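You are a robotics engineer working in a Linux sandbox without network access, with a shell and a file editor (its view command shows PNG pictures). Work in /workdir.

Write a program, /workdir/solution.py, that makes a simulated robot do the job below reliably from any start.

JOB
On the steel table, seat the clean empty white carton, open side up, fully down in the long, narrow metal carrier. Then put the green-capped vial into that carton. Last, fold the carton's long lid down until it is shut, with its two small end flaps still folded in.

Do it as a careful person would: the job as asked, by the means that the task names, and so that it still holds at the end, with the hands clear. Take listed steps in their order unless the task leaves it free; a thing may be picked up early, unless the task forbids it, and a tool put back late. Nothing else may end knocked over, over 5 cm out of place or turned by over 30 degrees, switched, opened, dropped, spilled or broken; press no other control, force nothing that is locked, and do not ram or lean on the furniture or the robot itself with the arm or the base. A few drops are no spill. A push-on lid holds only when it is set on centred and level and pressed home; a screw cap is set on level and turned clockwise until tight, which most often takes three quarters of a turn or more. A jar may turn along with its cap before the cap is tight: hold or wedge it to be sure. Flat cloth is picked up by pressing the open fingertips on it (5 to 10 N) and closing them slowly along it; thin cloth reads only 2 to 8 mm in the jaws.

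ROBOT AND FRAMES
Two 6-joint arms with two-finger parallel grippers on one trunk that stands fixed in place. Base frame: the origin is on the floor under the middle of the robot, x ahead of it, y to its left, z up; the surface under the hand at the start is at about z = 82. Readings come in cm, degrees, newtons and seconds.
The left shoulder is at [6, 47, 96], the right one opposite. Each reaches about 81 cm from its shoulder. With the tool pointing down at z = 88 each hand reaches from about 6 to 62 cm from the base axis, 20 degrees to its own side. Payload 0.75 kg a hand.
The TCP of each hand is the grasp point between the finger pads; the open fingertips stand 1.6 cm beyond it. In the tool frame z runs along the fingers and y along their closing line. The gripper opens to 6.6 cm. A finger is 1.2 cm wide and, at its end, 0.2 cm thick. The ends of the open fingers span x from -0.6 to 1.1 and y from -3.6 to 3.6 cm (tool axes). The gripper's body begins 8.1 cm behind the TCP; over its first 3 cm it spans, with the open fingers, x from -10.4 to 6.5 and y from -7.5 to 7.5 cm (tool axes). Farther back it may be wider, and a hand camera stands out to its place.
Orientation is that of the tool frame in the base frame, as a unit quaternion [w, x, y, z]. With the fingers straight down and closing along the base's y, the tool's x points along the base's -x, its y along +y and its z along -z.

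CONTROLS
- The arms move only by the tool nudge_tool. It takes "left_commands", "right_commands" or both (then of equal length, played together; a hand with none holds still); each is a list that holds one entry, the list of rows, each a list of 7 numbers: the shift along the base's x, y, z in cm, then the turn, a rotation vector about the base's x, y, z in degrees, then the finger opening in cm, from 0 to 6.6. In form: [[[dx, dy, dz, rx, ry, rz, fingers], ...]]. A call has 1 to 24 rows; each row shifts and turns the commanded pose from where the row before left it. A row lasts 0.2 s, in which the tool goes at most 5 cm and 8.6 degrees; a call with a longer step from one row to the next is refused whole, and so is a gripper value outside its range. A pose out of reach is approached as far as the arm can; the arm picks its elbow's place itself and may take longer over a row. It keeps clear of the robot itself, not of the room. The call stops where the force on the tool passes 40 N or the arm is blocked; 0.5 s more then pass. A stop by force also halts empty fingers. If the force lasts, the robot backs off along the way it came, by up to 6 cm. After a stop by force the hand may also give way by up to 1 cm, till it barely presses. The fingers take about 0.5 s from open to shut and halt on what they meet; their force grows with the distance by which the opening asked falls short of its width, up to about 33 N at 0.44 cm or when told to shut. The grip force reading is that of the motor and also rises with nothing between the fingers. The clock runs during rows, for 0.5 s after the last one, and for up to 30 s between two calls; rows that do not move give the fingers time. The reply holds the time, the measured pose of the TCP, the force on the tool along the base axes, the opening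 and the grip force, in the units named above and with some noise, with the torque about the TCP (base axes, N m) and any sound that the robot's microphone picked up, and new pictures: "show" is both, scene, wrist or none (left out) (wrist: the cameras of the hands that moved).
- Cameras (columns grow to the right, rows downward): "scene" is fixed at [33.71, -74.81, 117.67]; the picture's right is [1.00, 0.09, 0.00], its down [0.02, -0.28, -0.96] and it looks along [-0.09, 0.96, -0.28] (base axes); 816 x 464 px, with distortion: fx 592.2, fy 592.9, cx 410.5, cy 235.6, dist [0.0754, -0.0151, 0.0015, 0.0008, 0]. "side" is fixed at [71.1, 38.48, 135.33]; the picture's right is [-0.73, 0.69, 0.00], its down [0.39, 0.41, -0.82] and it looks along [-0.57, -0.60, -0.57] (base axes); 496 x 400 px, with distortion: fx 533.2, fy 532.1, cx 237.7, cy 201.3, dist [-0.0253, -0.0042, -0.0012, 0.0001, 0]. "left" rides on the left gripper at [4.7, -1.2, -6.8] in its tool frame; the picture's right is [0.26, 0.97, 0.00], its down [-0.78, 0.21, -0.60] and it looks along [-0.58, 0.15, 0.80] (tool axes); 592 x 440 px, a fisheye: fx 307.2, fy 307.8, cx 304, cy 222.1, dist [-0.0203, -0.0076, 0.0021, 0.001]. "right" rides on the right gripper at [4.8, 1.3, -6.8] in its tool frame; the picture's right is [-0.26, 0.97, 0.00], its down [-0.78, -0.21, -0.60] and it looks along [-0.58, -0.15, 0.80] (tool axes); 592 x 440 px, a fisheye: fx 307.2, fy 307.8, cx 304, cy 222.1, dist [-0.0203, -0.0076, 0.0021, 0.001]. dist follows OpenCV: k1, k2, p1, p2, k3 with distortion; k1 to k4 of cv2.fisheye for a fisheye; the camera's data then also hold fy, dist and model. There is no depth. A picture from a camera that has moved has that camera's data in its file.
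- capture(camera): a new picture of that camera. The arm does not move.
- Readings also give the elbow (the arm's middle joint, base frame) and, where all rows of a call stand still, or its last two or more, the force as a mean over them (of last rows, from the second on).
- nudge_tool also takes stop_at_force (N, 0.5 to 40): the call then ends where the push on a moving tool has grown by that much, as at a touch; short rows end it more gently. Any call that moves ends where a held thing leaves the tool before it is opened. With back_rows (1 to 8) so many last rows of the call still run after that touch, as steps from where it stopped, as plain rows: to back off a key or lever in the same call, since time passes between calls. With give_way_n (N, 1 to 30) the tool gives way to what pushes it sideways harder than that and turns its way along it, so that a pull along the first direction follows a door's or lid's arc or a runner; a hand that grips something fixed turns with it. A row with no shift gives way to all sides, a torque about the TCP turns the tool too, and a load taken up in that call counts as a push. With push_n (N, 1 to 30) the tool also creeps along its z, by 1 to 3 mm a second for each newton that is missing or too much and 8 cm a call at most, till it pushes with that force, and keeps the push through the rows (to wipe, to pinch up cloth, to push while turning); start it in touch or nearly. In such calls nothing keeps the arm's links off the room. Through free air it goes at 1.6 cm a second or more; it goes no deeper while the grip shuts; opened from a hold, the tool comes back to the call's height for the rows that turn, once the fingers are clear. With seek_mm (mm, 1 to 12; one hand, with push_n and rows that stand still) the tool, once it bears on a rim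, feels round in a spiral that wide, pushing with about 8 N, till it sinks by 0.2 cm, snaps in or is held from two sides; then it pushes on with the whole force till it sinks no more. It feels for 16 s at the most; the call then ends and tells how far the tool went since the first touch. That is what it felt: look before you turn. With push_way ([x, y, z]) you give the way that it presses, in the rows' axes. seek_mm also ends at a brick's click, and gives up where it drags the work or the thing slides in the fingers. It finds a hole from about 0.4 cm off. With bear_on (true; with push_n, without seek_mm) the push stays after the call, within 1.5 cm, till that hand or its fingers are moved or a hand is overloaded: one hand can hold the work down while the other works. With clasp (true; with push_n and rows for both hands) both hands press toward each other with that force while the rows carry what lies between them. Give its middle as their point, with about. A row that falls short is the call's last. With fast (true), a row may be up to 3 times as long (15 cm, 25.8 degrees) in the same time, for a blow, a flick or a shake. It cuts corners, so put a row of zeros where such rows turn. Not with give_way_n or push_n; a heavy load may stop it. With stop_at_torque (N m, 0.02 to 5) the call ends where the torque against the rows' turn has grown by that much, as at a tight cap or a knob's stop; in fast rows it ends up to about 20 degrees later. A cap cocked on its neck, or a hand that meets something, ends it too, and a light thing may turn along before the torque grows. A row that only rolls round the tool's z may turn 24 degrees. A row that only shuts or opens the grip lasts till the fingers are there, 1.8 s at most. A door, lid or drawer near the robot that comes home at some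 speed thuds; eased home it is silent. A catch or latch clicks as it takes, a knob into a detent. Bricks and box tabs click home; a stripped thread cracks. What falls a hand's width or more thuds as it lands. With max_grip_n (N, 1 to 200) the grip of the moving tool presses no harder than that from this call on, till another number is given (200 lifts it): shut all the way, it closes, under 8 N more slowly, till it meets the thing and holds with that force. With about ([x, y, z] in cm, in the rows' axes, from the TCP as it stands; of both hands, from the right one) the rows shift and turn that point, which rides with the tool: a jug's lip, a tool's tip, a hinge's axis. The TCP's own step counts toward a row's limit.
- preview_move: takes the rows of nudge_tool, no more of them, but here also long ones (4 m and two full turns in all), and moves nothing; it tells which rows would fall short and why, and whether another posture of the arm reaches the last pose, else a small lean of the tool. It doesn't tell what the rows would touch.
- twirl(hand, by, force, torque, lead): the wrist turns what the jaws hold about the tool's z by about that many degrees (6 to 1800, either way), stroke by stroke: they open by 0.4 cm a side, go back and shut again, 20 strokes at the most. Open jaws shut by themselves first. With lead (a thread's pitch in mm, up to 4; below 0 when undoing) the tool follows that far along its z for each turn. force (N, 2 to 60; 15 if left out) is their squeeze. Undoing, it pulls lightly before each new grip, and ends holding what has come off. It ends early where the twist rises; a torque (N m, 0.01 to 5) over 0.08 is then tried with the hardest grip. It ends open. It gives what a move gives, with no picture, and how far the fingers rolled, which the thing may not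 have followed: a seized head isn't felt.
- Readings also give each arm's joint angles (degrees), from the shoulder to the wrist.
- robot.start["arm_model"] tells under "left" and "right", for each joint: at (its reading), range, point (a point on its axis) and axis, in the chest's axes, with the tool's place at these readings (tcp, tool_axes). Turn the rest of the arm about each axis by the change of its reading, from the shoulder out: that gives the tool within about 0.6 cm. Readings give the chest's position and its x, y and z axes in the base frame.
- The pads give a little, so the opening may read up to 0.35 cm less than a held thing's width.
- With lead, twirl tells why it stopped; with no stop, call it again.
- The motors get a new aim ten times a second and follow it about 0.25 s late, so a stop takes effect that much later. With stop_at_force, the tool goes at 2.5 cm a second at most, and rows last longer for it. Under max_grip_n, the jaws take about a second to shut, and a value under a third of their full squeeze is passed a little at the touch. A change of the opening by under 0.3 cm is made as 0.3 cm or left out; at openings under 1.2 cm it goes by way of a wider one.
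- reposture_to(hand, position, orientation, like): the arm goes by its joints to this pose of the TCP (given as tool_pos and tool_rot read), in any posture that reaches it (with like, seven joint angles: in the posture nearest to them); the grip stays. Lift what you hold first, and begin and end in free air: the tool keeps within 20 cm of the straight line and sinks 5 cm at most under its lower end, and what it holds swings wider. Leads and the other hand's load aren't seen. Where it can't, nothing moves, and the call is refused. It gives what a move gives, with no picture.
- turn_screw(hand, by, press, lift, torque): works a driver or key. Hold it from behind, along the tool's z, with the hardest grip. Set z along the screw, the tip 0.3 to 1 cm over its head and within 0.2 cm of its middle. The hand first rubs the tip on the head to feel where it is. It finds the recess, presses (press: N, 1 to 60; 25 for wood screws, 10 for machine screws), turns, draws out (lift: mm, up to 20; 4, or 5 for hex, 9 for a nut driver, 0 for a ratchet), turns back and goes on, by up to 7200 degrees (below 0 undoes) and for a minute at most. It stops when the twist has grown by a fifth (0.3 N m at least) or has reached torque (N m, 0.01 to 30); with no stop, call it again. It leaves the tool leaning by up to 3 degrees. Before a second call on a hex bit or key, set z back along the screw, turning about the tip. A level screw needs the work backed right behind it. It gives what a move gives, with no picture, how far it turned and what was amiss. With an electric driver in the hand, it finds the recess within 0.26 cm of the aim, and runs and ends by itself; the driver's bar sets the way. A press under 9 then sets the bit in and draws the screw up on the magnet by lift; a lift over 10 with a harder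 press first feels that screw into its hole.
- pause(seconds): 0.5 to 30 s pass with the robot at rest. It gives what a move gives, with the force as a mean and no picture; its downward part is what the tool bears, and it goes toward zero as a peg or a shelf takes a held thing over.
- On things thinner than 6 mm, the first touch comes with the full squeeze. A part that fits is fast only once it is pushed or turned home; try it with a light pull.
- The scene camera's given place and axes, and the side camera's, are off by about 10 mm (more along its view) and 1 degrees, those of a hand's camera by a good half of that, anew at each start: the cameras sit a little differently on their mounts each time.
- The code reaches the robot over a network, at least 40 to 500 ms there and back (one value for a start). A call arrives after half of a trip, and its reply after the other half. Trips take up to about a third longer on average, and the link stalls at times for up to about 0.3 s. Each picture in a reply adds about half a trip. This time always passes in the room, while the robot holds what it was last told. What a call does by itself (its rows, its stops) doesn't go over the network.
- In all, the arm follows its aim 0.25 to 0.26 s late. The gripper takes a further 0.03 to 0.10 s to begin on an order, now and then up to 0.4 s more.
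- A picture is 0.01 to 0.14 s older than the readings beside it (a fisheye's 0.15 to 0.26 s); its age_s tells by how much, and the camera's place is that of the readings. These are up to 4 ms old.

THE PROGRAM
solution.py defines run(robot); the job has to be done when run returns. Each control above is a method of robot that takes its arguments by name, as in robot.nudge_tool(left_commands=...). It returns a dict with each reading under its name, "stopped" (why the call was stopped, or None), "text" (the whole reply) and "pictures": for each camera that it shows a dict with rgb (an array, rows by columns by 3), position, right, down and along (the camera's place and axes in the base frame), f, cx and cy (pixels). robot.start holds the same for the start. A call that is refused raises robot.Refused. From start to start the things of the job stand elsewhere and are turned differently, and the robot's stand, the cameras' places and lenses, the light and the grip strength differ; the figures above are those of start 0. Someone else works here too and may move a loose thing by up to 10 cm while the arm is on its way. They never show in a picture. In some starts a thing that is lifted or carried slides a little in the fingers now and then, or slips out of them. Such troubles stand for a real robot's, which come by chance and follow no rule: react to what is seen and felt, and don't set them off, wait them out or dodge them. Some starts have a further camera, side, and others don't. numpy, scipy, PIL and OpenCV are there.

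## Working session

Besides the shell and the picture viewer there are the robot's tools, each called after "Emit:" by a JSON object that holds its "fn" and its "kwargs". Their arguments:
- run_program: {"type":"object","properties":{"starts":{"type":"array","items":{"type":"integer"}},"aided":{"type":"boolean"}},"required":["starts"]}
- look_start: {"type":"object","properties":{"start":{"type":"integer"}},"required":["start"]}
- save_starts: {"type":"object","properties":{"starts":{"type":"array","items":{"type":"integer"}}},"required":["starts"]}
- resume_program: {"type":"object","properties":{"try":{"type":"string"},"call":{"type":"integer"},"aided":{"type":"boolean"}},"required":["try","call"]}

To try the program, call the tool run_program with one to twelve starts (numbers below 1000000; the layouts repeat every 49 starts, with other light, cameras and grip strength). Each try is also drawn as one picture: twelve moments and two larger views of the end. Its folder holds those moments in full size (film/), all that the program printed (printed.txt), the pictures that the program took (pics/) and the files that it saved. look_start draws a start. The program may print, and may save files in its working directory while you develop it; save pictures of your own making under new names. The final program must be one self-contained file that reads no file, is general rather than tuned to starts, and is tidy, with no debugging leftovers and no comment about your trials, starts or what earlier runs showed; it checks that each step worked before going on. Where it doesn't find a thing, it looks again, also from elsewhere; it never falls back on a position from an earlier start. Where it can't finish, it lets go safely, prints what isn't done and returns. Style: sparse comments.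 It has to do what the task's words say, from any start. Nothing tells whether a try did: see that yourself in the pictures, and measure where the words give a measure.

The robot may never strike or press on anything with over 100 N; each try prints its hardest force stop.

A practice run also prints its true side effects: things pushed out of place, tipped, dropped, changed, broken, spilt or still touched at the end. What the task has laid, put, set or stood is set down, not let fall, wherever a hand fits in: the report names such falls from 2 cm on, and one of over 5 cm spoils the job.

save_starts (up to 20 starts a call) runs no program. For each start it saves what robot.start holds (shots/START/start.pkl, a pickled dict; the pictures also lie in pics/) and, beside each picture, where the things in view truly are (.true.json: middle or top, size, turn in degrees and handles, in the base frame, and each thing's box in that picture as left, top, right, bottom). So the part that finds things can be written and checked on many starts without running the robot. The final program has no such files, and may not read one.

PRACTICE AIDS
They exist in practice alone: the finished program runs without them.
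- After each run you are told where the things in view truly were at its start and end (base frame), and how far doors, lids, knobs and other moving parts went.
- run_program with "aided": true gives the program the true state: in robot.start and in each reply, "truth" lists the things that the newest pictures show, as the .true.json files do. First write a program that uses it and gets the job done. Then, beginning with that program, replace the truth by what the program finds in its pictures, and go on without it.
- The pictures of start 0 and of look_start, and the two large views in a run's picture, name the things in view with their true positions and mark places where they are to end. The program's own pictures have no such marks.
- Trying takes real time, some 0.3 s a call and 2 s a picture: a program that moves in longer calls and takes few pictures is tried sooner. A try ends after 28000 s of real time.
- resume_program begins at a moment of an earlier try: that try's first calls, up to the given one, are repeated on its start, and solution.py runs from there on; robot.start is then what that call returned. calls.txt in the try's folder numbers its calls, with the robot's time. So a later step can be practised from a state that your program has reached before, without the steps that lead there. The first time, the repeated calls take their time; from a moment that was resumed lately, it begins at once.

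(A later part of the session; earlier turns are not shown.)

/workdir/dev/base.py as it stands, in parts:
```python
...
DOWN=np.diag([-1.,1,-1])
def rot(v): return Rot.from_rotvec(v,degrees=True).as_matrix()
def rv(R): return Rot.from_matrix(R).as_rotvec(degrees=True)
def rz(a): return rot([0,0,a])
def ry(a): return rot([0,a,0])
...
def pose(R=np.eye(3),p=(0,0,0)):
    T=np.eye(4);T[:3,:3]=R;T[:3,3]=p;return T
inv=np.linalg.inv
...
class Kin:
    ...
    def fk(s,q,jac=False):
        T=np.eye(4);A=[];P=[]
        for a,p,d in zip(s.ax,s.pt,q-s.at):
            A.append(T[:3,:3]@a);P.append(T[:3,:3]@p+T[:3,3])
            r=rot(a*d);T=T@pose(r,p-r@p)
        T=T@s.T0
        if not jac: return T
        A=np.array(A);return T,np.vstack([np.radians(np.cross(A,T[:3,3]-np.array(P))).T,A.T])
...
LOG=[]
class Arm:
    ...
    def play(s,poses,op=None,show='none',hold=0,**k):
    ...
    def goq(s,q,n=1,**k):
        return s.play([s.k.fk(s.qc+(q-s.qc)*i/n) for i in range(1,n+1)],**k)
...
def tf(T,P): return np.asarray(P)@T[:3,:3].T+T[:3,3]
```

```bash
cd /workdir; cat > dev/lay.py <<'E'
import json,glob,numpy as np
def layout(s):
    T={}
    for f in glob.glob(f'/workdir/shots/{s}/pics/*.true.json'):
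        for t in json.load(open(f))['things']:
            if t['name']=='carton carrier' and 'top' in t: T['K']=(*t['top'][:2],t['yaw'])
            if t['name']=='empty carton' and 'centre' in t: T['C']=(*t['centre'][:2],t['yaw'])
            if t['name']=='green-capped vial': T['V']=tuple(t['centre'][:2])
    return T
E
cat > dev/reach.py <<'E'
import sys; sys.path.insert(0,'dev')
from lay import *
for s in (49,50,57,80,99): print(s,layout(s),layout(s%49))
def ok(side,xy,z,ang,t):
    u=np.array([-np.sin(np.radians(ang)),np.cos(np.radians(ang))])
    w=np.r_[xy-20*np.sin(np.radians(t))*u,z+20*np.cos(np.radians(t))]
    return np.linalg.norm(w-[6,47*side,96])<=59.8
for s in range(49):
    L=layout(s);out=[]
    for side in(1,-1):
        best=None
        for t in sorted(range(-50,51,5),key=abs):
            c=L['C'];k=L['K']
            g=np.array(c[:2])-1.85*np.array([np.cos(np.radians(c[2])),np.sin(np.radians(c[2]))])
            for f in(0,180):
                a=k[2]+f;h=np.array(k[:2])-1.85*np.array([np.cos(np.radians(a)),np.sin(np.radians(a))])
                if ok(side,g,88,c[2],t) and ok(side,h,90,a,t) and best is None: best=t
        pk=min([abs(t) for t in range(-50,51,5) if ok(side,g,88,c[2],t)],default=None)
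        pl=min([abs(t) for t in range(-50,51,5) for a in (k[2],k[2]+180) if ok(side,np.array(k[:2])-1.85*np.array([np.cos(np.radians(a)),np.sin(np.radians(a))]),90,a,t)],default=None)
        out.append(f'{best}({pk},{pl}) d={np.hypot(c[0]-6,c[1]-47*side):.0f},{np.hypot(k[0]-6,k[1]-47*side):.0f}')
    print(s,'L',out[0],' R',out[1],end='\n' if s%2 else '   |   ')
E
python3 dev/reach.py
```

```text
49 {'C': (40.8, 5.3, -16.0), 'K': (39.0, -13.7, 3.0), 'V': (29.8, -23.8)} {'C': (40.8, 5.3, -16.0), 'K': (39.0, -13.7, 3.0), 'V': (29.8, -23.8)}
50 {'C': (41.4, 12.5, -24.0), 'K': (46.0, 1.4, -89.0), 'V': (28.9, -13.8)} {'C': (41.4, 12.5, -24.0), 'K': (46.0, 1.4, -89.0), 'V': (28.9, -13.8)}
57 {'C': (49.9, 3.8, 24.0), 'K': (47.4, -18.4, -19.0), 'V': (39.8, -18.8)} {'C': (49.9, 3.8, 24.0), 'K': (47.4, -18.4, -19.0), 'V': (39.8, -18.8)}
80 {'C': (42.1, 6.4, -174.0), 'K': (60.3, 2.7, 32.0), 'V': (42.1, -18.8)} {'C': (42.1, 6.4, -174.0), 'K': (60.3, 2.7, 32.0), 'V': (42.1, -18.8)}
99 {'C': (41.4, 12.5, -24.0), 'K': (46.0, 1.4, -89.0), 'V': (28.9, -13.8)} {'C': (41.4, 12.5, -24.0), 'K': (46.0, 1.4, -89.0), 'V': (28.9, -13.8)}
0 L -35(0,35) d=54,69  R 15(15,0) d=63,47   |   1 L 5(0,5) d=49,61  R 35(35,15) d=69,63
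2 L -10(0,10) d=55,61  R None(None,0) d=76,54   |   3 L 5(0,5) d=46,60  R None(None,0) d=68,53
4 L 0(0,0) d=42,56  R -50(50,15) d=75,62   |   5 L -10(0,10) d=40,61  R None(None,0) d=67,54
6 L -5(0,5) d=50,59  R None(None,0) d=77,57   |   7 L 15(0,15) d=51,63  R None(5,None) d=59,71
8 L None(10,None) d=62,77  R None(None,0) d=67,50   |   9 L 0(0,0) d=39,54  R 25(20,5) d=64,60
10 L 0(0,0) d=38,57  R None(None,0) d=68,59   |   11 L 0(0,0) d=52,58  R -10(10,0) d=61,47
12 L None(0,None) d=51,72  R 0(0,0) d=56,56   |   13 L 5(0,5) d=46,61  R 20(20,5) d=64,60
14 L -15(0,15) d=43,61  R -40(40,0) d=68,49   |   15 L 0(0,0) d=35,51  R None(None,5) d=76,60
16 L 0(0,0) d=55,51  R None(None,0) d=67,54   |   17 L 0(0,0) d=37,50  R -50(50,0) d=74,58
18 L -40(0,30) d=58,67  R None(None,0) d=77,59   |   19 L 30(0,30) d=45,67  R None(None,None) d=80,72
20 L 25(0,25) d=50,64  R 0(0,0) d=59,42   |   21 L 25(0,25) d=48,65  R 45(45,0) d=72,52
22 L 0(0,0) d=37,56  R None(None,0) d=68,53   |   23 L None(0,None) d=54,70  R 25(25,0) d=63,55
24 L -25(0,15) d=56,62  R 0(0,0) d=59,44   |   25 L -30(0,30) d=45,68  R -25(25,0) d=60,54
26 L None(0,None) d=45,74  R 20(20,0) d=64,49   |   27 L -15(0,15) d=40,63  R None(None,0) d=79,54
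28 L 0(0,0) d=57,49  R None(None,40) d=79,64   |   29 L 0(0,0) d=40,57  R None(None,0) d=72,46
30 L 0(0,0) d=47,56  R 35(35,0) d=62,45   |   31 L 40(0,35) d=54,70  R None(30,None) d=64,74
32 L None(0,40) d=55,67  R None(None,35) d=73,69   |   33 L 30(0,30) d=47,64  R None(None,0) d=77,58
34 L 10(0,10) d=40,62  R None(None,0) d=71,50   |   35 L 0(0,0) d=37,60  R -30(30,0) d=67,48
36 L 10(0,10) d=43,62  R -35(35,15) d=68,63   |   37 L 25(0,25) d=48,66  R 5(5,0) d=59,55
38 L 10(0,10) d=45,61  R None(None,0) d=71,58   |   39 L 20(0,20) d=52,61  R None(None,0) d=61,45
40 L 0(0,0) d=45,58  R 40(20,40) d=65,70   |   41 L 0(0,0) d=50,57  R 10(10,0) d=61,51
42 L 0(0,0) d=42,51  R 30(30,0) d=68,57   |   43 L 0(0,0) d=32,59  R None(None,0) d=74,45
44 L -20(0,20) d=42,64  R None(None,0) d=64,42   |   45 L -30(0,20) d=52,64  R None(None,0) d=67,51
46 L 0(0,0) d=53,57  R None(None,0) d=64,51   |   47 L 5(0,5) d=48,60  R None(None,0) d=77,50
48 L 45(0,40) d=53,71  R 0(0,0) d=55,41   |   
```

```bash
cd /workdir; cat >> dev/base.py <<'E'

def unit(v): return np.asarray(v,float)/np.linalg.norm(v)
def turn(a,u,v): return np.degrees(np.arctan2(np.cross(u,v)@a,u@v-(u@a)*(v@a)))
def aik(k,G):
    sh,el,wr=k.pt[1],k.pt[2],k.pt[4];a=k.ax
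    w=tf(G@inv(k.T0),wr)-sh;u,f=el-sh,wr-el;lu,lf=np.linalg.norm(u),np.linalg.norm(f)
    c=(w@w-lu*lu-lf*lf)/(2*lu*lf)
    if c>0.99: return None
    d0=turn(a[0],wr-sh,w);d2=np.degrees(np.arccos(c))-turn(a[2],u,f)
    d1=turn(a[1],u+rot(a[2]*d2)@f,rot(-a[0]*d0)@w)
    M=(rot(a[0]*d0)@rot(a[1]*d1)@rot(a[2]*d2)).T@G[:3,:3]@k.T0[:3,:3].T
    t=M@a[5];d3=turn(a[3],a[5],t)
    d4=turn(a[4],a[5],rot(-a[3]*d3)@t)
    d5=turn(a[5],a[4],(rot(a[3]*d3)@rot(a[4]*d4)).T@M@a[4])
    q=(k.at+[d0,d1,d2,d3,d4,d5]+180)%360-180
    return q if np.all((q>k.lim[:,0]+5)&(q<k.lim[:,1]-5)) else None
def travel(A,G,**k):
    q=aik(A.k,G)
    if q is None: return None
    n=1
    while True:
        P=[A.k.fk(A.qc+(q-A.qc)*i/n) for i in range(n+1)]
        m=max(max(np.linalg.norm(b[:3,3]-a[:3,3])/3.5,np.linalg.norm(rv(b[:3,:3]@a[:3,:3].T))/8.3) for a,b in zip(P,P[1:]))
        if m<=1: break
        n=int(n*m)+1
    return A.play(P[1:],**k)
def view(A,c,yaw,d,lean=0):
    sh=A.k.pt[1];u=unit([*(np.array(c[:2])-sh[:2]),0])
    for t in range(lean,60,5):
        R=rot(np.cross(u,[0,0,1])*t)@rz(yaw)@DOWN
        G=pose(R,np.array(c)-R@[-1.5,0,d])
        if aik(A.k,G) is not None: return G
E
cat > solution.py <<'E'
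import sys; sys.path.insert(0,'/workdir/dev')
from base import *
def run(robot):
    rng=np.random.default_rng(int(robot.start['left_tool_pos'][0]*100))
    T={}
    for t in robot.start['truth']:
        if 'top' in t: T[t['name']]=(np.array(t['top']),t['yaw'])
        if t['name']=='green-capped vial': V=np.array(t['centre'])
    L=Arm(robot,'left');R=Arm(robot,'right')
    def snap(A,tag):
        o=robot.capture(camera=A.side);A.o['pictures']=o['pictures'];A.o['tag']=tag
        if 'truth' in o: A.o['truth']=o['truth']
    park={'left':[28,42,108],'right':[28,-42,108]}
    travel(R,pose(DOWN,park['right']))
    for A,B in((L,R),(R,L)):
        sg=1 if A is L else -1
        travel(A,pose(ry(15)@DOWN,[34,8*sg,104]),hold=2);snap(A,'fing')
        for op in(4,2):
            A.play([],op=op,hold=4);snap(A,'fing')
        A.op=6.6
        for name in('empty carton','carton carrier'):
            c,yaw=T[name]
            for i in range(4):
                for _ in range(20):
                    G=view(A,c+[0,0,2],yaw+90*i+rng.normal()*12,rng.uniform(11,19))
                    if G is not None and G[2,3]>93: break
                else: continue
                travel(A,G,hold=2);snap(A,name)
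        G=view(A,V,rng.uniform(-60,60),12)
        if G is not None and G[2,3]>92: travel(A,G,hold=2);snap(A,'vial')
        for i in range(7):
            G=view(A,[rng.uniform(26,52),sg*rng.uniform(-10,22),84],rng.uniform(-180,180),13,int(rng.uniform(0,25)))
            if G is None or G[2,3]<94: continue
            travel(A,G,hold=1)
            q=A.qc.copy();s=rng.choice([-1,1],6)*[1.5,3,3,2.5,2.5,2];s[2]=-np.sign(s[1])*3 if q[2]>26 else 0
            for m in(1,0,1,0): A.goq(q+m*s,2)
        travel(A,pose(DOWN,park[A.side]))
    pickle.dump((robot.start,LOG),open('log.pkl','wb'))
E
python3 - <<'E'
import sys; sys.path.insert(0,'dev')
from base import *
st=pickle.load(open('shots/3/start.pkl','rb'))
for side in('left','right'):
    k=Kin(st,side)
    for q in([40,20,60,10,80,30],[60,30,40,-25,50,-150]): print(aik(k,k.fk(np.array(q,float))))
E
```

```text
[40. 20. 60. 10. 80. 30.]
[  60.01   30.02   39.96  -25.01   50.02 -150.  ]
[40. 20. 60. 10. 80. 30.]
[  60.     29.99   40.03  -25.     49.98 -150.  ]
```

Emit:
{"fn": "run_program", "kwargs": {"starts": [1,2,13,16,24,42], "aided": true}}

```text
start 1: the program ran to its end; ended at 205 s after 121 calls; force stops 0; side effects: none; picture: runs/007_start1/film.png
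truly, at the start (base frame, cm): empty carton middle [41.4, 12.5, 84.0], turned -24.0 degrees; carton carrier top [46.0, 1.4, 82.4], turned -89.0 degrees; green-capped vial middle [28.9, -13.8, 83.7], turned -90.0 degrees; empty carton top [41.4, 12.5, 82.2], turned -24.0 degrees; carton lid middle [44.2, 11.2, 87.6], turned to 130.3 degrees (shut 0.0, open 165.0); front dust flap middle [44.5, 22.0, 87.3], turned to 112.0 degrees (shut 0.0, open 150.0); rear dust flap middle [43.3, 16.6, 86.1], turned to -0.0 degrees (shut 0.0, open 150.0); carton lid middle [51.1, 19.5, 87.7], turned to 125.0 degrees (shut 0.0, open 165.0); flip-off cap middle [28.9, -13.8, 85.6], turned -90.0 degrees; packed vial middle [46.5, 23.0, 84.1], turned 153.0 degrees; packed vial middle [46.7, 21.3, 84.1], turned -75.0 degrees; front dust flap middle [39.6, 8.4, 86.1], turned to -0.0 degrees (shut 0.0, open 150.0); packed vial middle [48.6, 23.2, 84.1], turned 81.0 degrees; packed vial middle [48.8, 21.5, 84.1], turned -37.0 degrees; packed vial middle [50.8, 23.3, 84.1], turned 39.0 degrees; packed vial middle [50.9, 21.6, 84.1], turned 126.0 degrees
truly, at the end (base frame, cm): empty carton middle [41.4, 12.5, 84.0], turned -24.0 degrees; carton carrier top [46.0, 1.4, 82.4], turned -89.0 degrees; green-capped vial middle [28.9, -13.8, 83.7], turned -90.0 degrees; empty carton top [41.4, 12.5, 82.2], turned -24.0 degrees; carton lid middle [44.2, 11.2, 87.6], turned to 130.3 degrees (shut 0.0, open 165.0); sample box lid middle [50.7, 45.0, 86.8], turned to -0.0 degrees (shut 0.0, open 115.0); front dust flap middle [44.5, 22.0, 87.3], turned to 112.0 degrees (shut 0.0, open 150.0); carton lid middle [51.9, 53.2, 87.7], turned to 125.0 degrees (shut 0.0, open 165.0); lidded sample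 box middle [50.9, 45.0, 84.3], turned -94.0 degrees; reject tray middle [51.9, -38.5, 84.2], turned -93.0 degrees; capless vial middle [52.9, -39.8, 84.1], turned -40.0 degrees; start button middle [55.7, -50.5, 88.2], slid to -0.0 (shut 0.0, open 0.4); packed vial middle [46.5, 23.0, 84.1], turned 153.0 degrees; flip-off cap middle [28.9, -13.8, 85.6], turned -90.0 degrees; capless vial middle [54.9, -36.8, 84.1], turned -90.0 degrees; packed vial middle [46.7, 21.3, 84.1], turned -75.0 degrees
truly, parts that move: carton lid turns from 0 (shut) to 165 (open) degrees: 130.3 at the start, 130.3 to 130.3 on the way, 130.3 at the end; front dust flap turns from 0 (shut) to 150 (open) degrees: 112 at the start, 112 to 112 on the way, 112 at the end; rear dust flap turns from 0 (shut) to 150 (open) degrees: -0 at the start, -0 to -0 on the way, -0 at the end; carton lid turns from 0 (shut) to 165 (open) degrees: 125 at the start, 125 to 125 on the way, 125 at the end; front dust flap turns from 0 (shut) to 150 (open) degrees: -0 at the start, -0 to -0 on the way, -0 at the end; carton lid turns from 0 (shut) to 165 (open) degrees: 130.3 at the start, 130.3 to 130.3 on the way, 130.3 at the end; front dust flap turns from 0 (shut) to 150 (open) degrees: -0 at the start, -0 to 112 on the way, 112 at the end; tool drawer slides from 0 (shut) to 300 (open) mm: 0 at the start, 0 to 0 on the way, 0 at the end

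start 2: the program ran to its end; ended at 228 s after 121 calls; force stops 0; side effects: none; picture: runs/007_start2/film.png
truly, at the start (base frame, cm): empty carton middle [50.2, 14.9, 84.0], turned 16.0 degrees; carton carrier top [39.7, -4.3, 82.4], turned 167.0 degrees; green-capped vial middle [39.4, -18.8, 83.7], turned -90.0 degrees; empty carton top [50.2, 14.9, 82.2], turned 16.0 degrees; carton lid middle [53.2, 15.8, 87.6], turned to 130.3 degrees (shut 0.0, open 165.0); carton carrier middle [39.7, -4.3, 83.8], turned 167.0 degrees; flip-off cap middle [39.4, -18.8, 85.6], turned -90.0 degrees; rear dust flap middle [49.0, 19.2, 86.1], turned to -0.0 degrees (shut 0.0, open 150.0); front dust flap middle [51.5, 10.6, 86.1], turned to -0.0 degrees (shut 0.0, open 150.0); front dust flap middle [55.0, 17.0, 87.3], turned to 112.0 degrees (shut 0.0, open 150.0); tool drawer middle [33.7, -16.8, 70.0], slid to 0.0 (shut 0.0, open 30.0); packed vial middle [57.0, 18.0, 84.1], turned 153.0 degrees; packed vial middle [57.2, 16.3, 84.1], turned -75.0 degrees; carton lid middle [61.6, 14.5, 87.7], turned to 125.0 degrees (shut 0.0, open 165.0); packed vial middle [59.1, 18.2, 84.1], turned 81.0 degrees; packed vial middle [59.3, 16.5, 84.1], turned -37.0 degrees
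truly, at the end (base frame, cm): empty carton middle [50.2, 14.9, 84.0], turned 16.0 degrees; carton carrier top [39.7, -4.3, 82.4], turned 167.0 degrees; green-capped vial middle [39.4, -18.8, 83.7], turned -90.0 degrees; empty carton top [50.2, 14.9, 82.2], turned 16.0 degrees; carton lid middle [53.2, 15.8, 87.6], turned to 130.3 degrees (shut 0.0, open 165.0); start button middle [50.7, -55.5, 88.2], slid to -0.0 (shut 0.0, open 0.4); flip-off cap middle [39.4, -18.8, 85.6], turned -90.0 degrees; front dust flap middle [56.0, 51.1, 87.3], turned to 112.0 degrees (shut 0.0, open 150.0); stop button middle [50.7, -62.4, 88.2], slid to -0.0 (shut 0.0, open 0.4); rear dust flap middle [49.0, 19.2, 86.1], turned to -0.0 degrees (shut 0.0, open 150.0); power switch middle [58.7, -55.5, 88.8], turned to 90.0 degrees (shut 0.0, open 90.0); sample box lid middle [61.2, 40.0, 86.8], turned to -0.0 degrees (shut 0.0, open 115.0); carton lid middle [62.4, 48.2, 87.7], turned to 125.0 degrees (shut 0.0, open 165.0); lane feed button middle [50.7, -69.2, 88.2], slid to -0.0 (shut 0.0, open 0.4); speed dial middle [58.7, -62.4, 88.8], turned to 45.0 degrees (shut 0.0, open 90.0); lidded sample box middle [61.4, 40.0, 84.3], turned -94.0 degrees
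truly, parts that move: carton lid turns from 0 (shut) to 165 (open) degrees: 130.3 at the start, 130.3 to 130.3 on the way, 130.3 at the end; rear dust flap turns from 0 (shut) to 150 (open) degrees: -0 at the start, -0 to -0 on the way, -0 at the end; front dust flap turns from 0 (shut) to 150 (open) degrees: -0 at the start, -0 to -0 on the way, -0 at the end; front dust flap turns from 0 (shut) to 150 (open) degrees: 112 at the start, 112 to 112 on the way, 112 at the end; tool drawer slides from 0 (shut) to 300 (open) mm: 0 at the start, 0 to 0 on the way, 0 at the end; carton lid turns from 0 (shut) to 165 (open) degrees: 125 at the start, 125 to 125 on the way, 125 at the end; start button slides from 0 (shut) to 4 (open) mm: -0 at the start, -0 to -0 on the way, -0 at the end; stop button slides from 0 (shut) to 4 (open) mm: -0 at the start, -0 to -0 on the way, -0 at the end

start 13: the program ran to its end; ended at 242 s after 130 calls; force stops 0; side effects: none; picture: runs/007_start13/film.png
truly, at the start (base frame, cm): empty carton middle [34.0, 10.6, 84.0], turned 29.0 degrees; carton carrier top [43.9, -0.4, 82.4], turned -90.0 degrees; green-capped vial middle [38.2, -18.8, 83.7], turned -90.0 degrees; empty carton top [34.0, 10.6, 82.2], turned 29.0 degrees; carton lid middle [36.7, 12.1, 87.6], turned to 130.3 degrees (shut 0.0, open 165.0); front dust flap middle [36.2, 6.7, 86.1], turned to -0.0 degrees (shut 0.0, open 150.0); rear dust flap middle [31.9, 14.6, 86.1], turned to -0.0 degrees (shut 0.0, open 150.0); flip-off cap middle [38.2, -18.8, 85.6], turned -90.0 degrees; carton carrier middle [43.9, -0.4, 83.8], turned -90.0 degrees; front dust flap middle [53.8, 17.0, 87.3], turned to 112.0 degrees (shut 0.0, open 150.0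); tool drawer middle [33.7, -16.8, 70.0], slid to 0.0 (shut 0.0, open 30.0); packed vial middle [55.8, 18.0, 84.1], turned 153.0 degrees; packed vial middle [56.0, 16.3, 84.1], turned -75.0 degrees; carton lid middle [60.4, 14.5, 87.7], turned to 125.0 degrees (shut 0.0, open 165.0); packed vial middle [57.9, 18.2, 84.1], turned 81.0 degrees; packed vial middle [58.1, 16.5, 84.1], turned -37.0 degrees
truly, at the end (base frame, cm): empty carton middle [34.0, 10.6, 84.0], turned 29.0 degrees; carton carrier top [43.9, -0.4, 82.4], turned -90.0 degrees; green-capped vial middle [38.2, -18.8, 83.7], turned -90.0 degrees; empty carton top [34.0, 10.6, 82.2], turned 29.0 degrees; carton lid middle [36.7, 12.1, 87.6], turned to 130.3 degrees (shut 0.0, open 165.0); start button middle [50.7, -55.5, 88.2], slid to -0.0 (shut 0.0, open 0.4); flip-off cap middle [38.2, -18.8, 85.6], turned -90.0 degrees; front dust flap middle [54.8, 51.1, 87.3], turned to 112.0 degrees (shut 0.0, open 150.0); rear dust flap middle [31.9, 14.6, 86.1], turned to -0.0 degrees (shut 0.0, open 150.0); stop button middle [50.7, -62.4, 88.2], slid to -0.0 (shut 0.0, open 0.4); sample box lid middle [60.0, 40.0, 86.8], turned to -0.0 degrees (shut 0.0, open 115.0); power switch middle [58.7, -55.5, 88.8], turned to 90.0 degrees (shut 0.0, open 90.0); carton lid middle [61.2, 48.2, 87.7], turned to 125.0 degrees (shut 0.0, open 165.0); lidded sample box middle [60.2, 40.0, 84.3], turned -94.0 degrees; lane feed button middle [50.7, -69.2, 88.2], slid to -0.0 (shut 0.0, open 0.4); reject tray middle [61.2, -43.5, 84.2], turned -93.0 degrees
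truly, parts that move: carton lid turns from 0 (shut) to 165 (open) degrees: 130.3 at the start, 130.3 to 130.3 on the way, 130.3 at the end; front dust flap turns from 0 (shut) to 150 (open) degrees: -0 at the start, -0 to -0 on the way, -0 at the end; rear dust flap turns from 0 (shut) to 150 (open) degrees: -0 at the start, -0 to -0 on the way, -0 at the end; front dust flap turns from 0 (shut) to 150 (open) degrees: 112 at the start, 112 to 112 on the way, 112 at the end; tool drawer slides from 0 (shut) to 300 (open) mm: 0 at the start, 0 to 0 on the way, 0 at the end; carton lid turns from 0 (shut) to 165 (open) degrees: 125 at the start, 125 to 125 on the way, 125 at the end; power switch turns from 0 (shut) to 90 (open) degrees: 90 at the start, 90 to 90 on the way, 90 at the end; start button slides from 0 (shut) to 4 (open) mm: -0 at the start, -0 to -0 on the way, -0 at the end

start 16: the program ran to its end; ended at 191 s after 112 calls; force stops 0; side effects: none; picture: runs/007_start16/film.png
truly, at the start (base frame, cm): empty carton middle [44.1, 7.6, 84.0], turned 72.0 degrees; carton carrier top [30.1, 1.5, 82.4], turned 6.0 degrees; green-capped vial middle [26.5, -13.8, 83.7], turned -90.0 degrees; empty carton top [44.1, 7.6, 82.2], turned 72.0 degrees; carton lid middle [45.0, 10.6, 87.6], turned to 130.3 degrees (shut 0.0, open 165.0); flip-off cap middle [26.5, -13.8, 85.6], turned -90.0 degrees; carton carrier middle [30.1, 1.5, 83.8], turned 6.0 degrees; front dust flap middle [42.1, 22.0, 87.3], turned to 112.0 degrees (shut 0.0, open 150.0); rear dust flap middle [39.8, 9.0, 86.1], turned to -0.0 degrees (shut 0.0, open 150.0); carton lid middle [48.7, 19.5, 87.7], turned to 125.0 degrees (shut 0.0, open 165.0); packed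 vial middle [44.3, 21.3, 84.1], turned -75.0 degrees; packed vial middle [44.1, 23.0, 84.1], turned 153.0 degrees; front dust flap middle [48.4, 6.3, 86.1], turned to -0.0 degrees (shut 0.0, open 150.0); packed vial middle [46.4, 21.5, 84.1], turned -37.0 degrees; packed vial middle [46.2, 23.2, 84.1], turned 81.0 degrees; transparent box middle [50.0, -13.0, 84.7], turned -88.0 degrees
truly, at the end (base frame, cm): empty carton middle [44.1, 7.6, 84.0], turned 72.0 degrees; carton carrier top [30.1, 1.5, 82.4], turned 6.0 degrees; green-capped vial middle [26.5, -13.8, 83.7], turned -90.0 degrees; empty carton top [44.1, 7.6, 82.2], turned 72.0 degrees; carton lid middle [45.0, 10.6, 87.6], turned to 130.3 degrees (shut 0.0, open 165.0); front dust flap middle [43.1, 56.1, 87.3], turned to 112.0 degrees (shut 0.0, open 150.0); sample box lid middle [48.3, 45.0, 86.8], turned to -0.0 degrees (shut 0.0, open 115.0); start button middle [50.7, -50.5, 88.2], slid to -0.0 (shut 0.0, open 0.4); carton lid middle [49.5, 53.2, 87.7], turned to 125.0 degrees (shut 0.0, open 165.0); front dust flap middle [42.1, 22.0, 87.3], turned to 112.0 degrees (shut 0.0, open 150.0); lidded sample box middle [48.5, 45.0, 84.3], turned -94.0 degrees; reject tray middle [49.5, -38.5, 84.2], turned -93.0 degrees; capless vial middle [50.5, -39.8, 84.1], turned -40.0 degrees; stop button middle [50.7, -57.4, 88.2], slid to -0.0 (shut 0.0, open 0.4); packed vial middle [44.1, 23.0, 84.1], turned 153.0 degrees; capless vial middle [52.5, -36.8, 84.1], turned -90.0 degrees
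truly, parts that move: carton lid turns from 0 (shut) to 165 (open) degrees: 130.3 at the start, 130.3 to 130.3 on the way, 130.3 at the end; front dust flap turns from 0 (shut) to 150 (open) degrees: 112 at the start, 112 to 112 on the way, 112 at the end; rear dust flap turns from 0 (shut) to 150 (open) degrees: -0 at the start, -0 to -0 on the way, -0 at the end; carton lid turns from 0 (shut) to 165 (open) degrees: 125 at the start, 125 to 125 on the way, 125 at the end; front dust flap turns from 0 (shut) to 150 (open) degrees: -0 at the start, -0 to -0 on the way, -0 at the end; front dust flap turns from 0 (shut) to 150 (open) degrees: 112 at the start, -0 to 112 on the way, 112 at the end; rear dust flap turns from 0 (shut) to 150 (open) degrees: -0 at the start, -0 to -0 on the way, -0 at the end; rear dust flap turns from 0 (shut) to 150 (open) degrees: 118 at the start, 118 to 118 on the way, 118 at the end

start 24: the program ran to its end; ended at 225 s after 122 calls; force stops 1, the hardest at 40 N; side effects: none; picture: runs/007_start24/film.png
truly, at the start (base frame, cm): empty carton middle [39.0, 1.6, 84.0], turned 78.0 degrees; carton carrier top [30.6, -10.4, 82.4], turned 69.0 degrees; green-capped vial middle [31.1, -18.8, 83.7], turned -90.0 degrees; empty carton top [39.0, 1.6, 82.2], turned 78.0 degrees; carton lid middle [39.6, 4.6, 87.6], turned to 130.3 degrees (shut 0.0, open 165.0); flip-off cap middle [31.1, -18.8, 85.6], turned -90.0 degrees; rear dust flap middle [34.6, 2.6, 86.1], turned to -0.0 degrees (shut 0.0, open 150.0); carton carrier middle [30.6, -10.4, 83.8], turned 69.0 degrees; front dust flap middle [46.7, 17.0, 87.3], turned to 112.0 degrees (shut 0.0, open 150.0); front dust flap middle [43.4, 0.7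, 86.1], turned to -0.0 degrees (shut 0.0, open 150.0); packed vial middle [48.9, 16.3, 84.1], turned -75.0 degrees; packed vial middle [48.7, 18.0, 84.1], turned 153.0 degrees; carton lid middle [53.3, 14.5, 87.7], turned to 125.0 degrees (shut 0.0, open 165.0); packed vial middle [51.0, 16.5, 84.1], turned -37.0 degrees; packed vial middle [50.8, 18.2, 84.1], turned 81.0 degrees; packed vial middle [53.1, 16.6, 84.1], turned 126.0 degrees
truly, at the end (base frame, cm): empty carton middle [39.0, 1.6, 84.0], turned 78.0 degrees; carton carrier top [30.6, -10.4, 82.4], turned 69.0 degrees; green-capped vial middle [31.1, -18.8, 83.7], turned -90.0 degrees; empty carton top [39.0, 1.6, 82.2], turned 78.0 degrees; carton lid middle [39.6, 4.6, 87.6], turned to 131.5 degrees (shut 0.0, open 165.0); front dust flap middle [47.7, 51.1, 87.3], turned to 112.0 degrees (shut 0.0, open 150.0); sample box lid middle [52.9, 40.0, 86.8], turned to -0.0 degrees (shut 0.0, open 115.0); carton lid middle [54.1, 48.2, 87.7], turned to 125.0 degrees (shut 0.0, open 165.0); lidded sample box middle [53.1, 40.0, 84.3], turned -94.0 degrees; flip-off cap middle [31.1, -18.8, 85.6], turned -90.0 degrees; start button middle [50.7, -55.5, 88.2], slid to -0.0 (shut 0.0, open 0.4); oil-stained carton middle [54.1, 51.2, 84.0], turned -90.0 degrees; front dust flap middle [46.7, 17.0, 87.3], turned to 112.0 degrees (shut 0.0, open 150.0); reject tray middle [54.0, -43.5, 84.2], turned -93.0 degrees; stop button middle [50.7, -62.4, 88.2], slid to -0.0 (shut 0.0, open 0.4); capless vial middle [55.0, -44.8, 84.1], turned -40.0 degrees
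truly, parts that move: carton lid turns from 0 (shut) to 165 (open) degrees: 130.3 at the start, 130.3 to 131.5 on the way, 131.5 at the end; rear dust flap turns from 0 (shut) to 150 (open) degrees: -0 at the start, -0 to -0 on the way, -0 at the end; front dust flap turns from 0 (shut) to 150 (open) degrees: 112 at the start, 112 to 112 on the way, 112 at the end; front dust flap turns from 0 (shut) to 150 (open) degrees: -0 at the start, -0 to -0 on the way, -0 at the end; carton lid turns from 0 (shut) to 165 (open) degrees: 125 at the start, 125 to 125 on the way, 125 at the end; tool drawer slides from 0 (shut) to 300 (open) mm: 0 at the start, 0 to 0 on the way, 0 at the end; start button slides from 0 (shut) to 4 (open) mm: -0 at the start, -0 to -0 on the way, -0 at the end; carton lid turns from 0 (shut) to 165 (open) degrees: 130.3 at the start, 130.3 to 131.5 on the way, 131.5 at the end

start 42: the program ran to its end; ended at 233 s after 127 calls; force stops 0; side effects: none; picture: runs/007_start42/film.png
truly, at the start (base frame, cm): empty carton middle [32.7, 15.1, 84.0], turned -31.0 degrees; carton carrier top [32.5, 3.3, 82.4], turned 87.0 degrees; green-capped vial middle [25.1, -18.8, 83.7], turned -90.0 degrees; empty carton top [32.7, 15.1, 82.2], turned -31.0 degrees; carton lid middle [35.4, 13.5, 87.6], turned to 130.3 degrees (shut 0.0, open 165.0); flip-off cap middle [25.1, -18.8, 85.6], turned -90.0 degrees; carton carrier middle [32.5, 3.3, 83.8], turned 87.0 degrees; front dust flap middle [30.4, 11.2, 86.1], turned to -0.0 degrees (shut 0.0, open 150.0); rear dust flap middle [35.1, 18.9, 86.1], turned to -0.0 degrees (shut 0.0, open 150.0); front dust flap middle [40.7, 17.0, 87.3], turned to 112.0 degrees (shut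 0.0, open 150.0); transparent box middle [48.6, -18.0, 84.7], turned -88.0 degrees; carton lid middle [47.3, 14.5, 87.7], turned to 125.0 degrees (shut 0.0, open 165.0); packed vial middle [42.7, 18.0, 84.1], turned 153.0 degrees; packed vial middle [42.9, 16.3, 84.1], turned -75.0 degrees; packed vial middle [44.8, 18.2, 84.1], turned 81.0 degrees; packed vial middle [45.0, 16.5, 84.1], turned -37.0 degrees
truly, at the end (base frame, cm): empty carton middle [32.7, 15.1, 84.0], turned -31.0 degrees; carton carrier top [32.5, 3.3, 82.4], turned 87.0 degrees; green-capped vial middle [25.1, -18.8, 83.7], turned -90.0 degrees; empty carton top [32.7, 15.1, 82.2], turned -31.0 degrees; carton lid middle [35.4, 13.5, 87.6], turned to 130.3 degrees (shut 0.0, open 165.0); sample box lid middle [46.9, 40.0, 86.8], turned to -0.0 degrees (shut 0.0, open 115.0); lidded sample box middle [47.1, 40.0, 84.3], turned -94.0 degrees; reject tray middle [48.1, -43.5, 84.2], turned -93.0 degrees; capless vial middle [49.1, -44.8, 84.1], turned -40.0 degrees; rear dust flap middle [35.1, 18.9, 86.1], turned to -0.0 degrees (shut 0.0, open 150.0); start button middle [50.7, -55.5, 88.2], slid to -0.0 (shut 0.0, open 0.4); flip-off cap middle [25.1, -18.8, 85.6], turned -90.0 degrees; capless vial middle [51.1, -41.8, 84.1], turned -90.0 degrees; vial rack middle [48.1, -32.5, 82.9], turned -90.0 degrees; front dust flap middle [40.7, 17.0, 87.3], turned to 112.0 degrees (shut 0.0, open 150.0); stop button middle [50.7, -62.4, 88.2], slid to -0.0 (shut 0.0, open 0.4)
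truly, parts that move: carton lid turns from 0 (shut) to 165 (open) degrees: 130.3 at the start, 130.3 to 130.3 on the way, 130.3 at the end; front dust flap turns from 0 (shut) to 150 (open) degrees: -0 at the start, -0 to -0 on the way, -0 at the end; rear dust flap turns from 0 (shut) to 150 (open) degrees: -0 at the start, -0 to 118 on the way, -0 at the end; front dust flap turns from 0 (shut) to 150 (open) degrees: 112 at the start, 112 to 112 on the way, 112 at the end; carton lid turns from 0 (shut) to 165 (open) degrees: 125 at the start, 125 to 125 on the way, 125 at the end; start button slides from 0 (shut) to 4 (open) mm: -0 at the start, -0 to -0 on the way, -0 at the end; carton lid turns from 0 (shut) to 165 (open) degrees: 130.3 at the start, 130.3 to 130.3 on the way, 130.3 at the end; tool drawer slides from 0 (shut) to 300 (open) mm: 0 at the start, 0 to 0 on the way, 0 at the end
```

```bash
cd /workdir; cat > dev/a2.py <<'E'
import sys,glob; sys.path.insert(0,'dev')
from base import *
st,L=pickle.load(open('runs/007_start24/log.pkl','rb'))
for i,o in enumerate(L):
    if o['stopped']:
        for p in L[i-1:i+3]:
            s=p['side'];print(p['t'],s,p.get('tag'),p[s+'_tool_pos'],p[s+'_joint angles'],p['qc'],p[s+'_ft_force'],p['stopped'])
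rows=[]
for f in sorted(glob.glob('runs/007_*/log.pkl')):
    st,L=pickle.load(open(f,'rb'));K={s:Kin(st,s) for s in('left','right')};prev={}
    for o in L:
        s=o['side'];q=np.array(o[s+'_joint angles'])[J]
        if o['stopped']: K[s]=None
        if s in prev and K[s]:
            k=K[s];T,Jm=k.fk(q,True);dq=q-prev[s]
            w=tf(T@inv(k.T0),k.pt[4]);rw=np.linalg.norm((w-k.pt[1])[:2]);re=30.59*np.sin(np.radians(q[1]+11.3))
            rt=(T[:2,3]-w[:2])@unit((w-k.pt[1])[:2]);lat=np.cross(np.r_[unit((w-k.pt[1])[:2]),0],T[:3,3]-w)[2]
            rows.append((f[9:17]+s[0],dq,o['qc']-q,np.array([rw,re,rt,lat]),T[:3,:3],q))
        prev[s]=q
pickle.dump(rows,open('dev/fr.pkl','wb'))
for key in sorted({r[0] for r in rows}):
    R=[r for r in rows if r[0]==key];dq=np.array([r[1] for r in R]);e=np.array([r[2] for r in R]);out=''
    for j in range(6):
        a=e[(dq[:,j]>0.5)&(dq[:,j]<4),j];b=e[(dq[:,j]<-0.5)&(dq[:,j]>-4),j]
        out+=f' | {b.mean():5.2f}~{b.std():.2f} {a.mean():5.2f}~{a.std():.2f}'
    print(key,out)
E
python3 dev/a2.py 2>&1 | grep -v -i warn
```

```text
74.4 left None [48.49, 4.05, 96.49] [44.9, 49.3, 0.0, 31.1, 1.3, 87.4, -73.5] [ 45.28  47.23  35.38   0.31  83.41 -73.3 ] [-24.4, 25.5, -8.7] None
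75.9 left None [46.93, 2.41, 95.67] [46.3, 48.8, 0.0, 33.8, 3.6, 85.0, -75.2] [ 46.78  44.23  38.38   2.81  80.91 -75.3 ] [-19.1, 18.4, -6.9] stopped in row 2 (left hand): the force on the tool passed its limit at 40 N (the readings are from after the stop); the commanded pose is now the measured one
77.0 left None [48.7, 4.05, 94.62] [44.7, 51.6, 0.0, 30.1, 1.4, 87.7, -73.3] [ 45.28  47.23  35.38   0.31  83.41 -73.3 ] [-24.9, 24.3, -7.2] None
78.2 left None [47.26, 2.63, 93.84] [46.0, 50.7, 0.0, 33.5, 3.3, 84.9, -75.0] [ 46.78  44.23  38.38   2.81  80.91 -75.3 ] [26.7, -27.0, 4.2] None
start1/ll  | -0.05~0.24  0.19~0.23 | -1.57~0.15  0.49~0.28 | -0.97~0.43  0.25~0.36 | -0.08~0.81 -0.18~0.60 | -0.45~0.49  0.11~0.39 | -0.16~0.46  0.38~0.51
start1/lr  |  0.17~0.38  0.34~0.42 | -2.25~1.65  0.34~1.57 |  0.59~3.04  1.07~2.20 | -0.32~1.14 -0.53~1.02 | -1.77~2.02 -1.37~2.13 |  0.17~0.88  0.67~0.72
start13/l  |  0.13~0.42  0.42~0.50 | -1.67~0.62 -0.26~1.67 | -0.05~0.87  1.14~1.01 | -0.51~1.14 -0.45~0.93 | -1.78~1.04 -1.06~1.05 |  0.36~1.03  0.77~0.98
start13/r  |  0.01~0.42  0.09~0.48 | -2.31~0.86 -0.31~0.87 |  0.89~1.12  1.76~1.41 | -0.11~1.25 -0.42~1.13 | -2.54~1.18 -1.87~1.13 | -0.05~0.72  0.35~0.80
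start16/l  | -0.18~0.43  0.11~0.47 | -2.16~1.52 -0.90~1.68 | -0.31~1.53  1.41~2.17 | -0.20~1.07 -0.16~1.13 | -2.09~2.22 -1.41~2.23 | -0.68~1.05 -0.19~1.13
start16/r  | -0.33~0.48 -0.18~0.45 | -1.46~0.71 -0.05~1.93 | -0.33~0.78  1.28~2.08 |  0.42~1.12  0.30~1.20 | -1.46~1.04 -1.33~1.50 | -0.42~1.20  0.13~1.21
start2/ll  |  0.00~0.23  0.26~0.24 | -1.68~0.81  0.29~1.02 | -0.86~1.42  0.17~1.57 | -0.11~0.78 -0.24~0.81 | -1.04~1.52 -0.51~1.55 |  0.02~0.54  0.50~0.53
start2/lr  | -0.03~0.60  0.10~0.62 | -1.55~0.38 -0.17~1.25 | -0.11~0.85  0.77~1.07 |  0.16~1.71 -0.25~1.56 | -1.75~0.77 -1.19~0.98 |  0.04~1.32  0.40~1.40
start24/l  | -0.12~0.29  0.12~0.24 | -2.83~0.63 -0.34~0.83 | -0.24~1.13  1.47~0.99 |  0.48~0.79  0.02~0.96 | -1.98~1.24 -1.18~1.65 | -0.60~0.62 -0.20~0.77
start24/r  |  0.00~0.17  0.25~0.34 | -0.94~0.54  1.03~0.53 | -0.53~0.71  0.53~0.77 | -0.74~0.68 -0.60~0.40 | -2.06~0.78 -1.36~0.83 | -5.08~0.49 -4.51~0.47
start42/l  | -0.00~0.26  0.27~0.29 | -2.43~1.20 -0.58~1.14 |  0.04~2.21  0.71~1.86 | -0.04~0.74 -0.12~0.71 | -1.17~1.87 -0.69~1.69 | -0.52~0.46 -0.09~0.43
start42/r  |  0.12~0.36  0.38~0.50 | -1.77~1.05  0.30~0.84 |  0.56~1.11  1.64~0.93 | -0.45~1.17 -0.42~0.91 | -2.17~1.28 -1.32~1.24 |  0.45~0.76  1.06~0.75
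```

```bash
cd /workdir; cat > dev/a3.py <<'E'
import sys,glob; sys.path.insert(0,'dev')
from base import *
np.set_printoptions(precision=1)
st,L=pickle.load(open('runs/007_start16/log.pkl','rb'))
k=Kin(st,'left')
for o in [o for o in L if o['side']=='left'][:36]:
    s='left';q=np.array(o[s+'_joint angles'])[J];C=k.fk(o['qc']);T=k.fk(q)
    print(o['t'],q,o['qc']-q,T[:3,3]-C[:3,3],rv(T[:3,:3]@C[:3,:3].T),[l for l in o['text'].split('\n') if not l.startswith(('left','right','t:','chest'))][:1] if 'short' in o['text'] or 'reach' in o['text'] else '')
E
python3 dev/a3.py | cut -c1-330
```

```text
5.5 [ 49.6  32.7  47.2  12.  109.1  52.8] [ 0.   1.4 -2.5  0.2  1.5  0.1] [-0.2  0.2 -0. ] [-0.3 -0.4  0.2] 
7.3 [ 49.6  32.8  46.9  12.  109.4  52.8] [ 0.   1.3 -2.2  0.2  1.2  0.1] [-0.2  0.2  0. ] [-0.2 -0.3  0.2] 
9.3 [ 49.6  33.1  46.5  12.  109.7  52.8] [ 0.   1.  -1.8  0.2  0.9  0.1] [-0.1  0.2 -0. ] [-0.  -0.2  0.1] 
12.2 [ 47.9  35.5  44.5  -0.9  95.3 108.6] [-0.4  0.4 -0.7  0.8 -0.1 -0.2] [-0.2  0.1  0. ] [ 0.8 -0.4 -0.1] 
20.2 [  45.5   40.1   39.4   -0.5   97.5 -145.4] [-0.5 -1.9  3.3  0.6 -3.4 -0.4] [-0.3 -0.1 -0.1] [1.8 1.1 0. ] 
23.6 [ 44.4  44.6  30.7   0.8 106.3 -60. ] [ 0.2 -1.3  2.2 -0.8 -2.5  0.4] [-0.2  0.1 -0.1] [ 0.5  1.7 -0.4] 
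27.4 [47.  41.8 42.3  0.2 97.7 44. ] [ 0.  -1.  -2.1 -0.2  1.4  0.3] [-0.1  0.  -2.1] [ 1.2  1.3 -0.3] 
29.6 [63.8 34.3 48.   0.  99.1 68.4] [-0.2 -1.1 -1.8  0.   1.4  0.3] [-0.  -0.2 -1.9] [ 1.3  0.6 -0.4] 
32.6 [ 63.9  37.1  45.4  -1.1  98.4 137.4] [-0.7 -0.  -0.1  1.1 -0.8 -0.3] [-0.3  0.2 -0.1] [ 1.3 -0.6 -0.2] 
40.9 [  61.    38.7   40.8    0.   102.9 -121.5] [-0.3 -2.2  3.8 -0.  -4.  -0.5] [-0.4  0.  -0.1] [2.1 1.2 0.1] 
44.5 [ 61.   32.6  65.5   1.2  84.6 -24.4] [ 0.4 -2.2  0.7 -1.2 -1.1  0.5] [-0.1  0.1 -1.6] [1.7 2.3 0.1] 
47.1 [72.3 42.2 48.2 -0.1 74.9 40.9] [ 0.1  0.7 -1.8 -0.1  0.8  0.1] [-0.1  0.3 -0.3] [ 0.2  0.2 -0. ] 
51.4 [  41.8   49.9   29.4    0.2   90.  -120. ] [-0.3 -2.   3.9  0.1 -4.2 -0.4] [-0.5  0.1 -0.1] [1.5 1.7 0.1] 
52.4 [  42.9   53.4   25.4   -1.8   88.7 -118.7] [ 0.1 -2.5  4.9 -0.4 -5.4  0.3] [-0.5  0.4 -0.2] [ 1.8  2.5 -0. ] 
53.4 [  41.7   53.3   27.6    0.    90.7 -120.2] [-0.2 -5.4  5.7  0.3 -4.9 -0.2] [-0.2  0.1 -2.7] [3.2 3.3 0.1] 
54.4 [  42.8   54.6   23.1   -2.    89.5 -118.8] [ 0.2 -3.7  7.2 -0.2 -6.2  0.4] [-0.2  0.4 -0.2] [1.7 2.1 0. ] 
55.5 [  41.6   52.9   28.1    0.2   90.3 -120.1] [-0.1 -5.   5.2  0.1 -4.5 -0.3] [-0.2  0.1 -2.5] [2.9 3.2 0.2] 
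62.8 [ 52.9  -8.1 122.2  -3.8  43.4 128.8] [-0.9 -0.7  0.4  2.3 -1.2 -2.5] [-0.1  0.1 -0.3] [ 1.8 -0.1  0.6] 
64.0 [ 54.3  -6.8 120.4  -1.1  45.  130.5] [-0.8  1.  -0.8  2.1 -0.3 -2.2] [-0.3  0.4  0.1] [ 0.8 -0.9  0.5] 
65.0 [ 53.   -7.9 122.1  -3.2  43.3 128.7] [-1.  -0.9  0.5  1.7 -1.1 -2.4] [-0.2 -0.1 -0.4] [1.5 0.4 0.6] 
66.0 [ 54.4  -6.9 120.1  -1.5  45.5 130.9] [-0.9  1.1 -0.5  2.5 -0.8 -2.6] [-0.3  0.5  0.3] [ 1.  -1.   0.6] 
67.1 [ 53.3  -8.1 121.9  -3.5  43.8 129.3] [-1.3 -0.7  0.7  2.  -1.6 -3. ] [-0.3 -0.1 -0.2] [1.6 0.4 0.8] 
74.2 [ 49.3  40.2  46.3   0.7  91.5 -93.9] [ 0.1 -1.2  2.1 -0.6 -3.  -0.2] [-0.3  0.1 -0. ] [1.1 1.8 0.2] 
75.2 [ 50.6  43.3  43.2   2.9  94.2 -95.6] [ 0.3 -1.3  2.2 -0.3 -3.2 -0.5] [-0.1  0.4 -0.1] [1.5 1.7 0.6] 
76.2 [ 49.3  43.4  44.6   0.7  92.4 -94.3] [ 0.1 -4.4  3.8 -0.6 -3.9  0.2] [-0.2 -0.  -2.2] [ 2.9  3.3 -0.2] 
77.3 [ 50.5  43.5  42.9   2.9  94.1 -96. ] [ 0.4 -1.5  2.5 -0.3 -3.1 -0.1] [ 0.   0.4 -0.1] [1.3 1.5 0.3] 
78.5 [ 49.3  42.8  45.5   0.6  91.9 -94.3] [ 0.1 -3.8  2.9 -0.5 -3.4  0.2] [-0.2  0.1 -2.1] [ 2.8  3.1 -0.2] 
82.7 [47.3 36.5 62.8  0.3 59.7 32.5] [-0.  -1.5 -1.5 -0.7  1.   0.4] [-0.4  0.1 -2.4] [ 1.1  1.7 -0.3] 
83.8 [45.8 33.6 65.3  2.5 57.5 34.5] [-0.  -1.6 -1.  -0.4  0.7  0.4] [-0.2  0.  -2.2] [ 1.2  1.4 -0.3] 
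84.8 [47.  34.  63.5  0.3 59.4 33. ] [ 0.3  1.  -2.2 -0.7  1.3 -0.1] [-0.2  0.4 -0.2] [-0.6  0.4  0.4] 
85.8 [45.8 33.6 65.5  2.7 57.4 34.3] [-0.  -1.6 -1.2 -0.6  0.8  0.6] [-0.3  0.  -2.3] [ 1.2  1.6 -0.5] 
86.8 [47.  33.8 63.8  0.5 59.1 32.7] [ 0.3  1.2 -2.5 -0.9  1.6  0.2] [-0.3  0.3 -0.2] [-0.8  0.3  0.2] 
89.1 [ 40.   47.4  33.    1.4  99.5 -21.5] [ 0.3  0.1 -0.3 -1.4 -0.7 -0.2] [-0.3  0.1 -0. ] [-0.5  1.6  0.3] 
90.1 [ 38.5  46.7  35.6   3.6 101.5 -23.5] [ 0.3 -2.2  0.1 -1.1 -0.2 -0.2] [-0.  -0.1 -2. ] [0.6 2.4 0.3] 
91.2 [ 39.8  47.2  33.2   1.4 100.  -22.1] [ 0.5  0.3 -0.5 -1.4 -1.2  0.4] [-0.4  0.4  0.1] [-0.2  1.9 -0.1] 
92.2 [ 38.6  47.2  34.6   3.6 102.1 -23.4] [ 0.2 -2.7  1.1 -1.1 -0.8 -0.3] [-0.  -0.2 -1.9] [0.6 2.5 0.3] 
```

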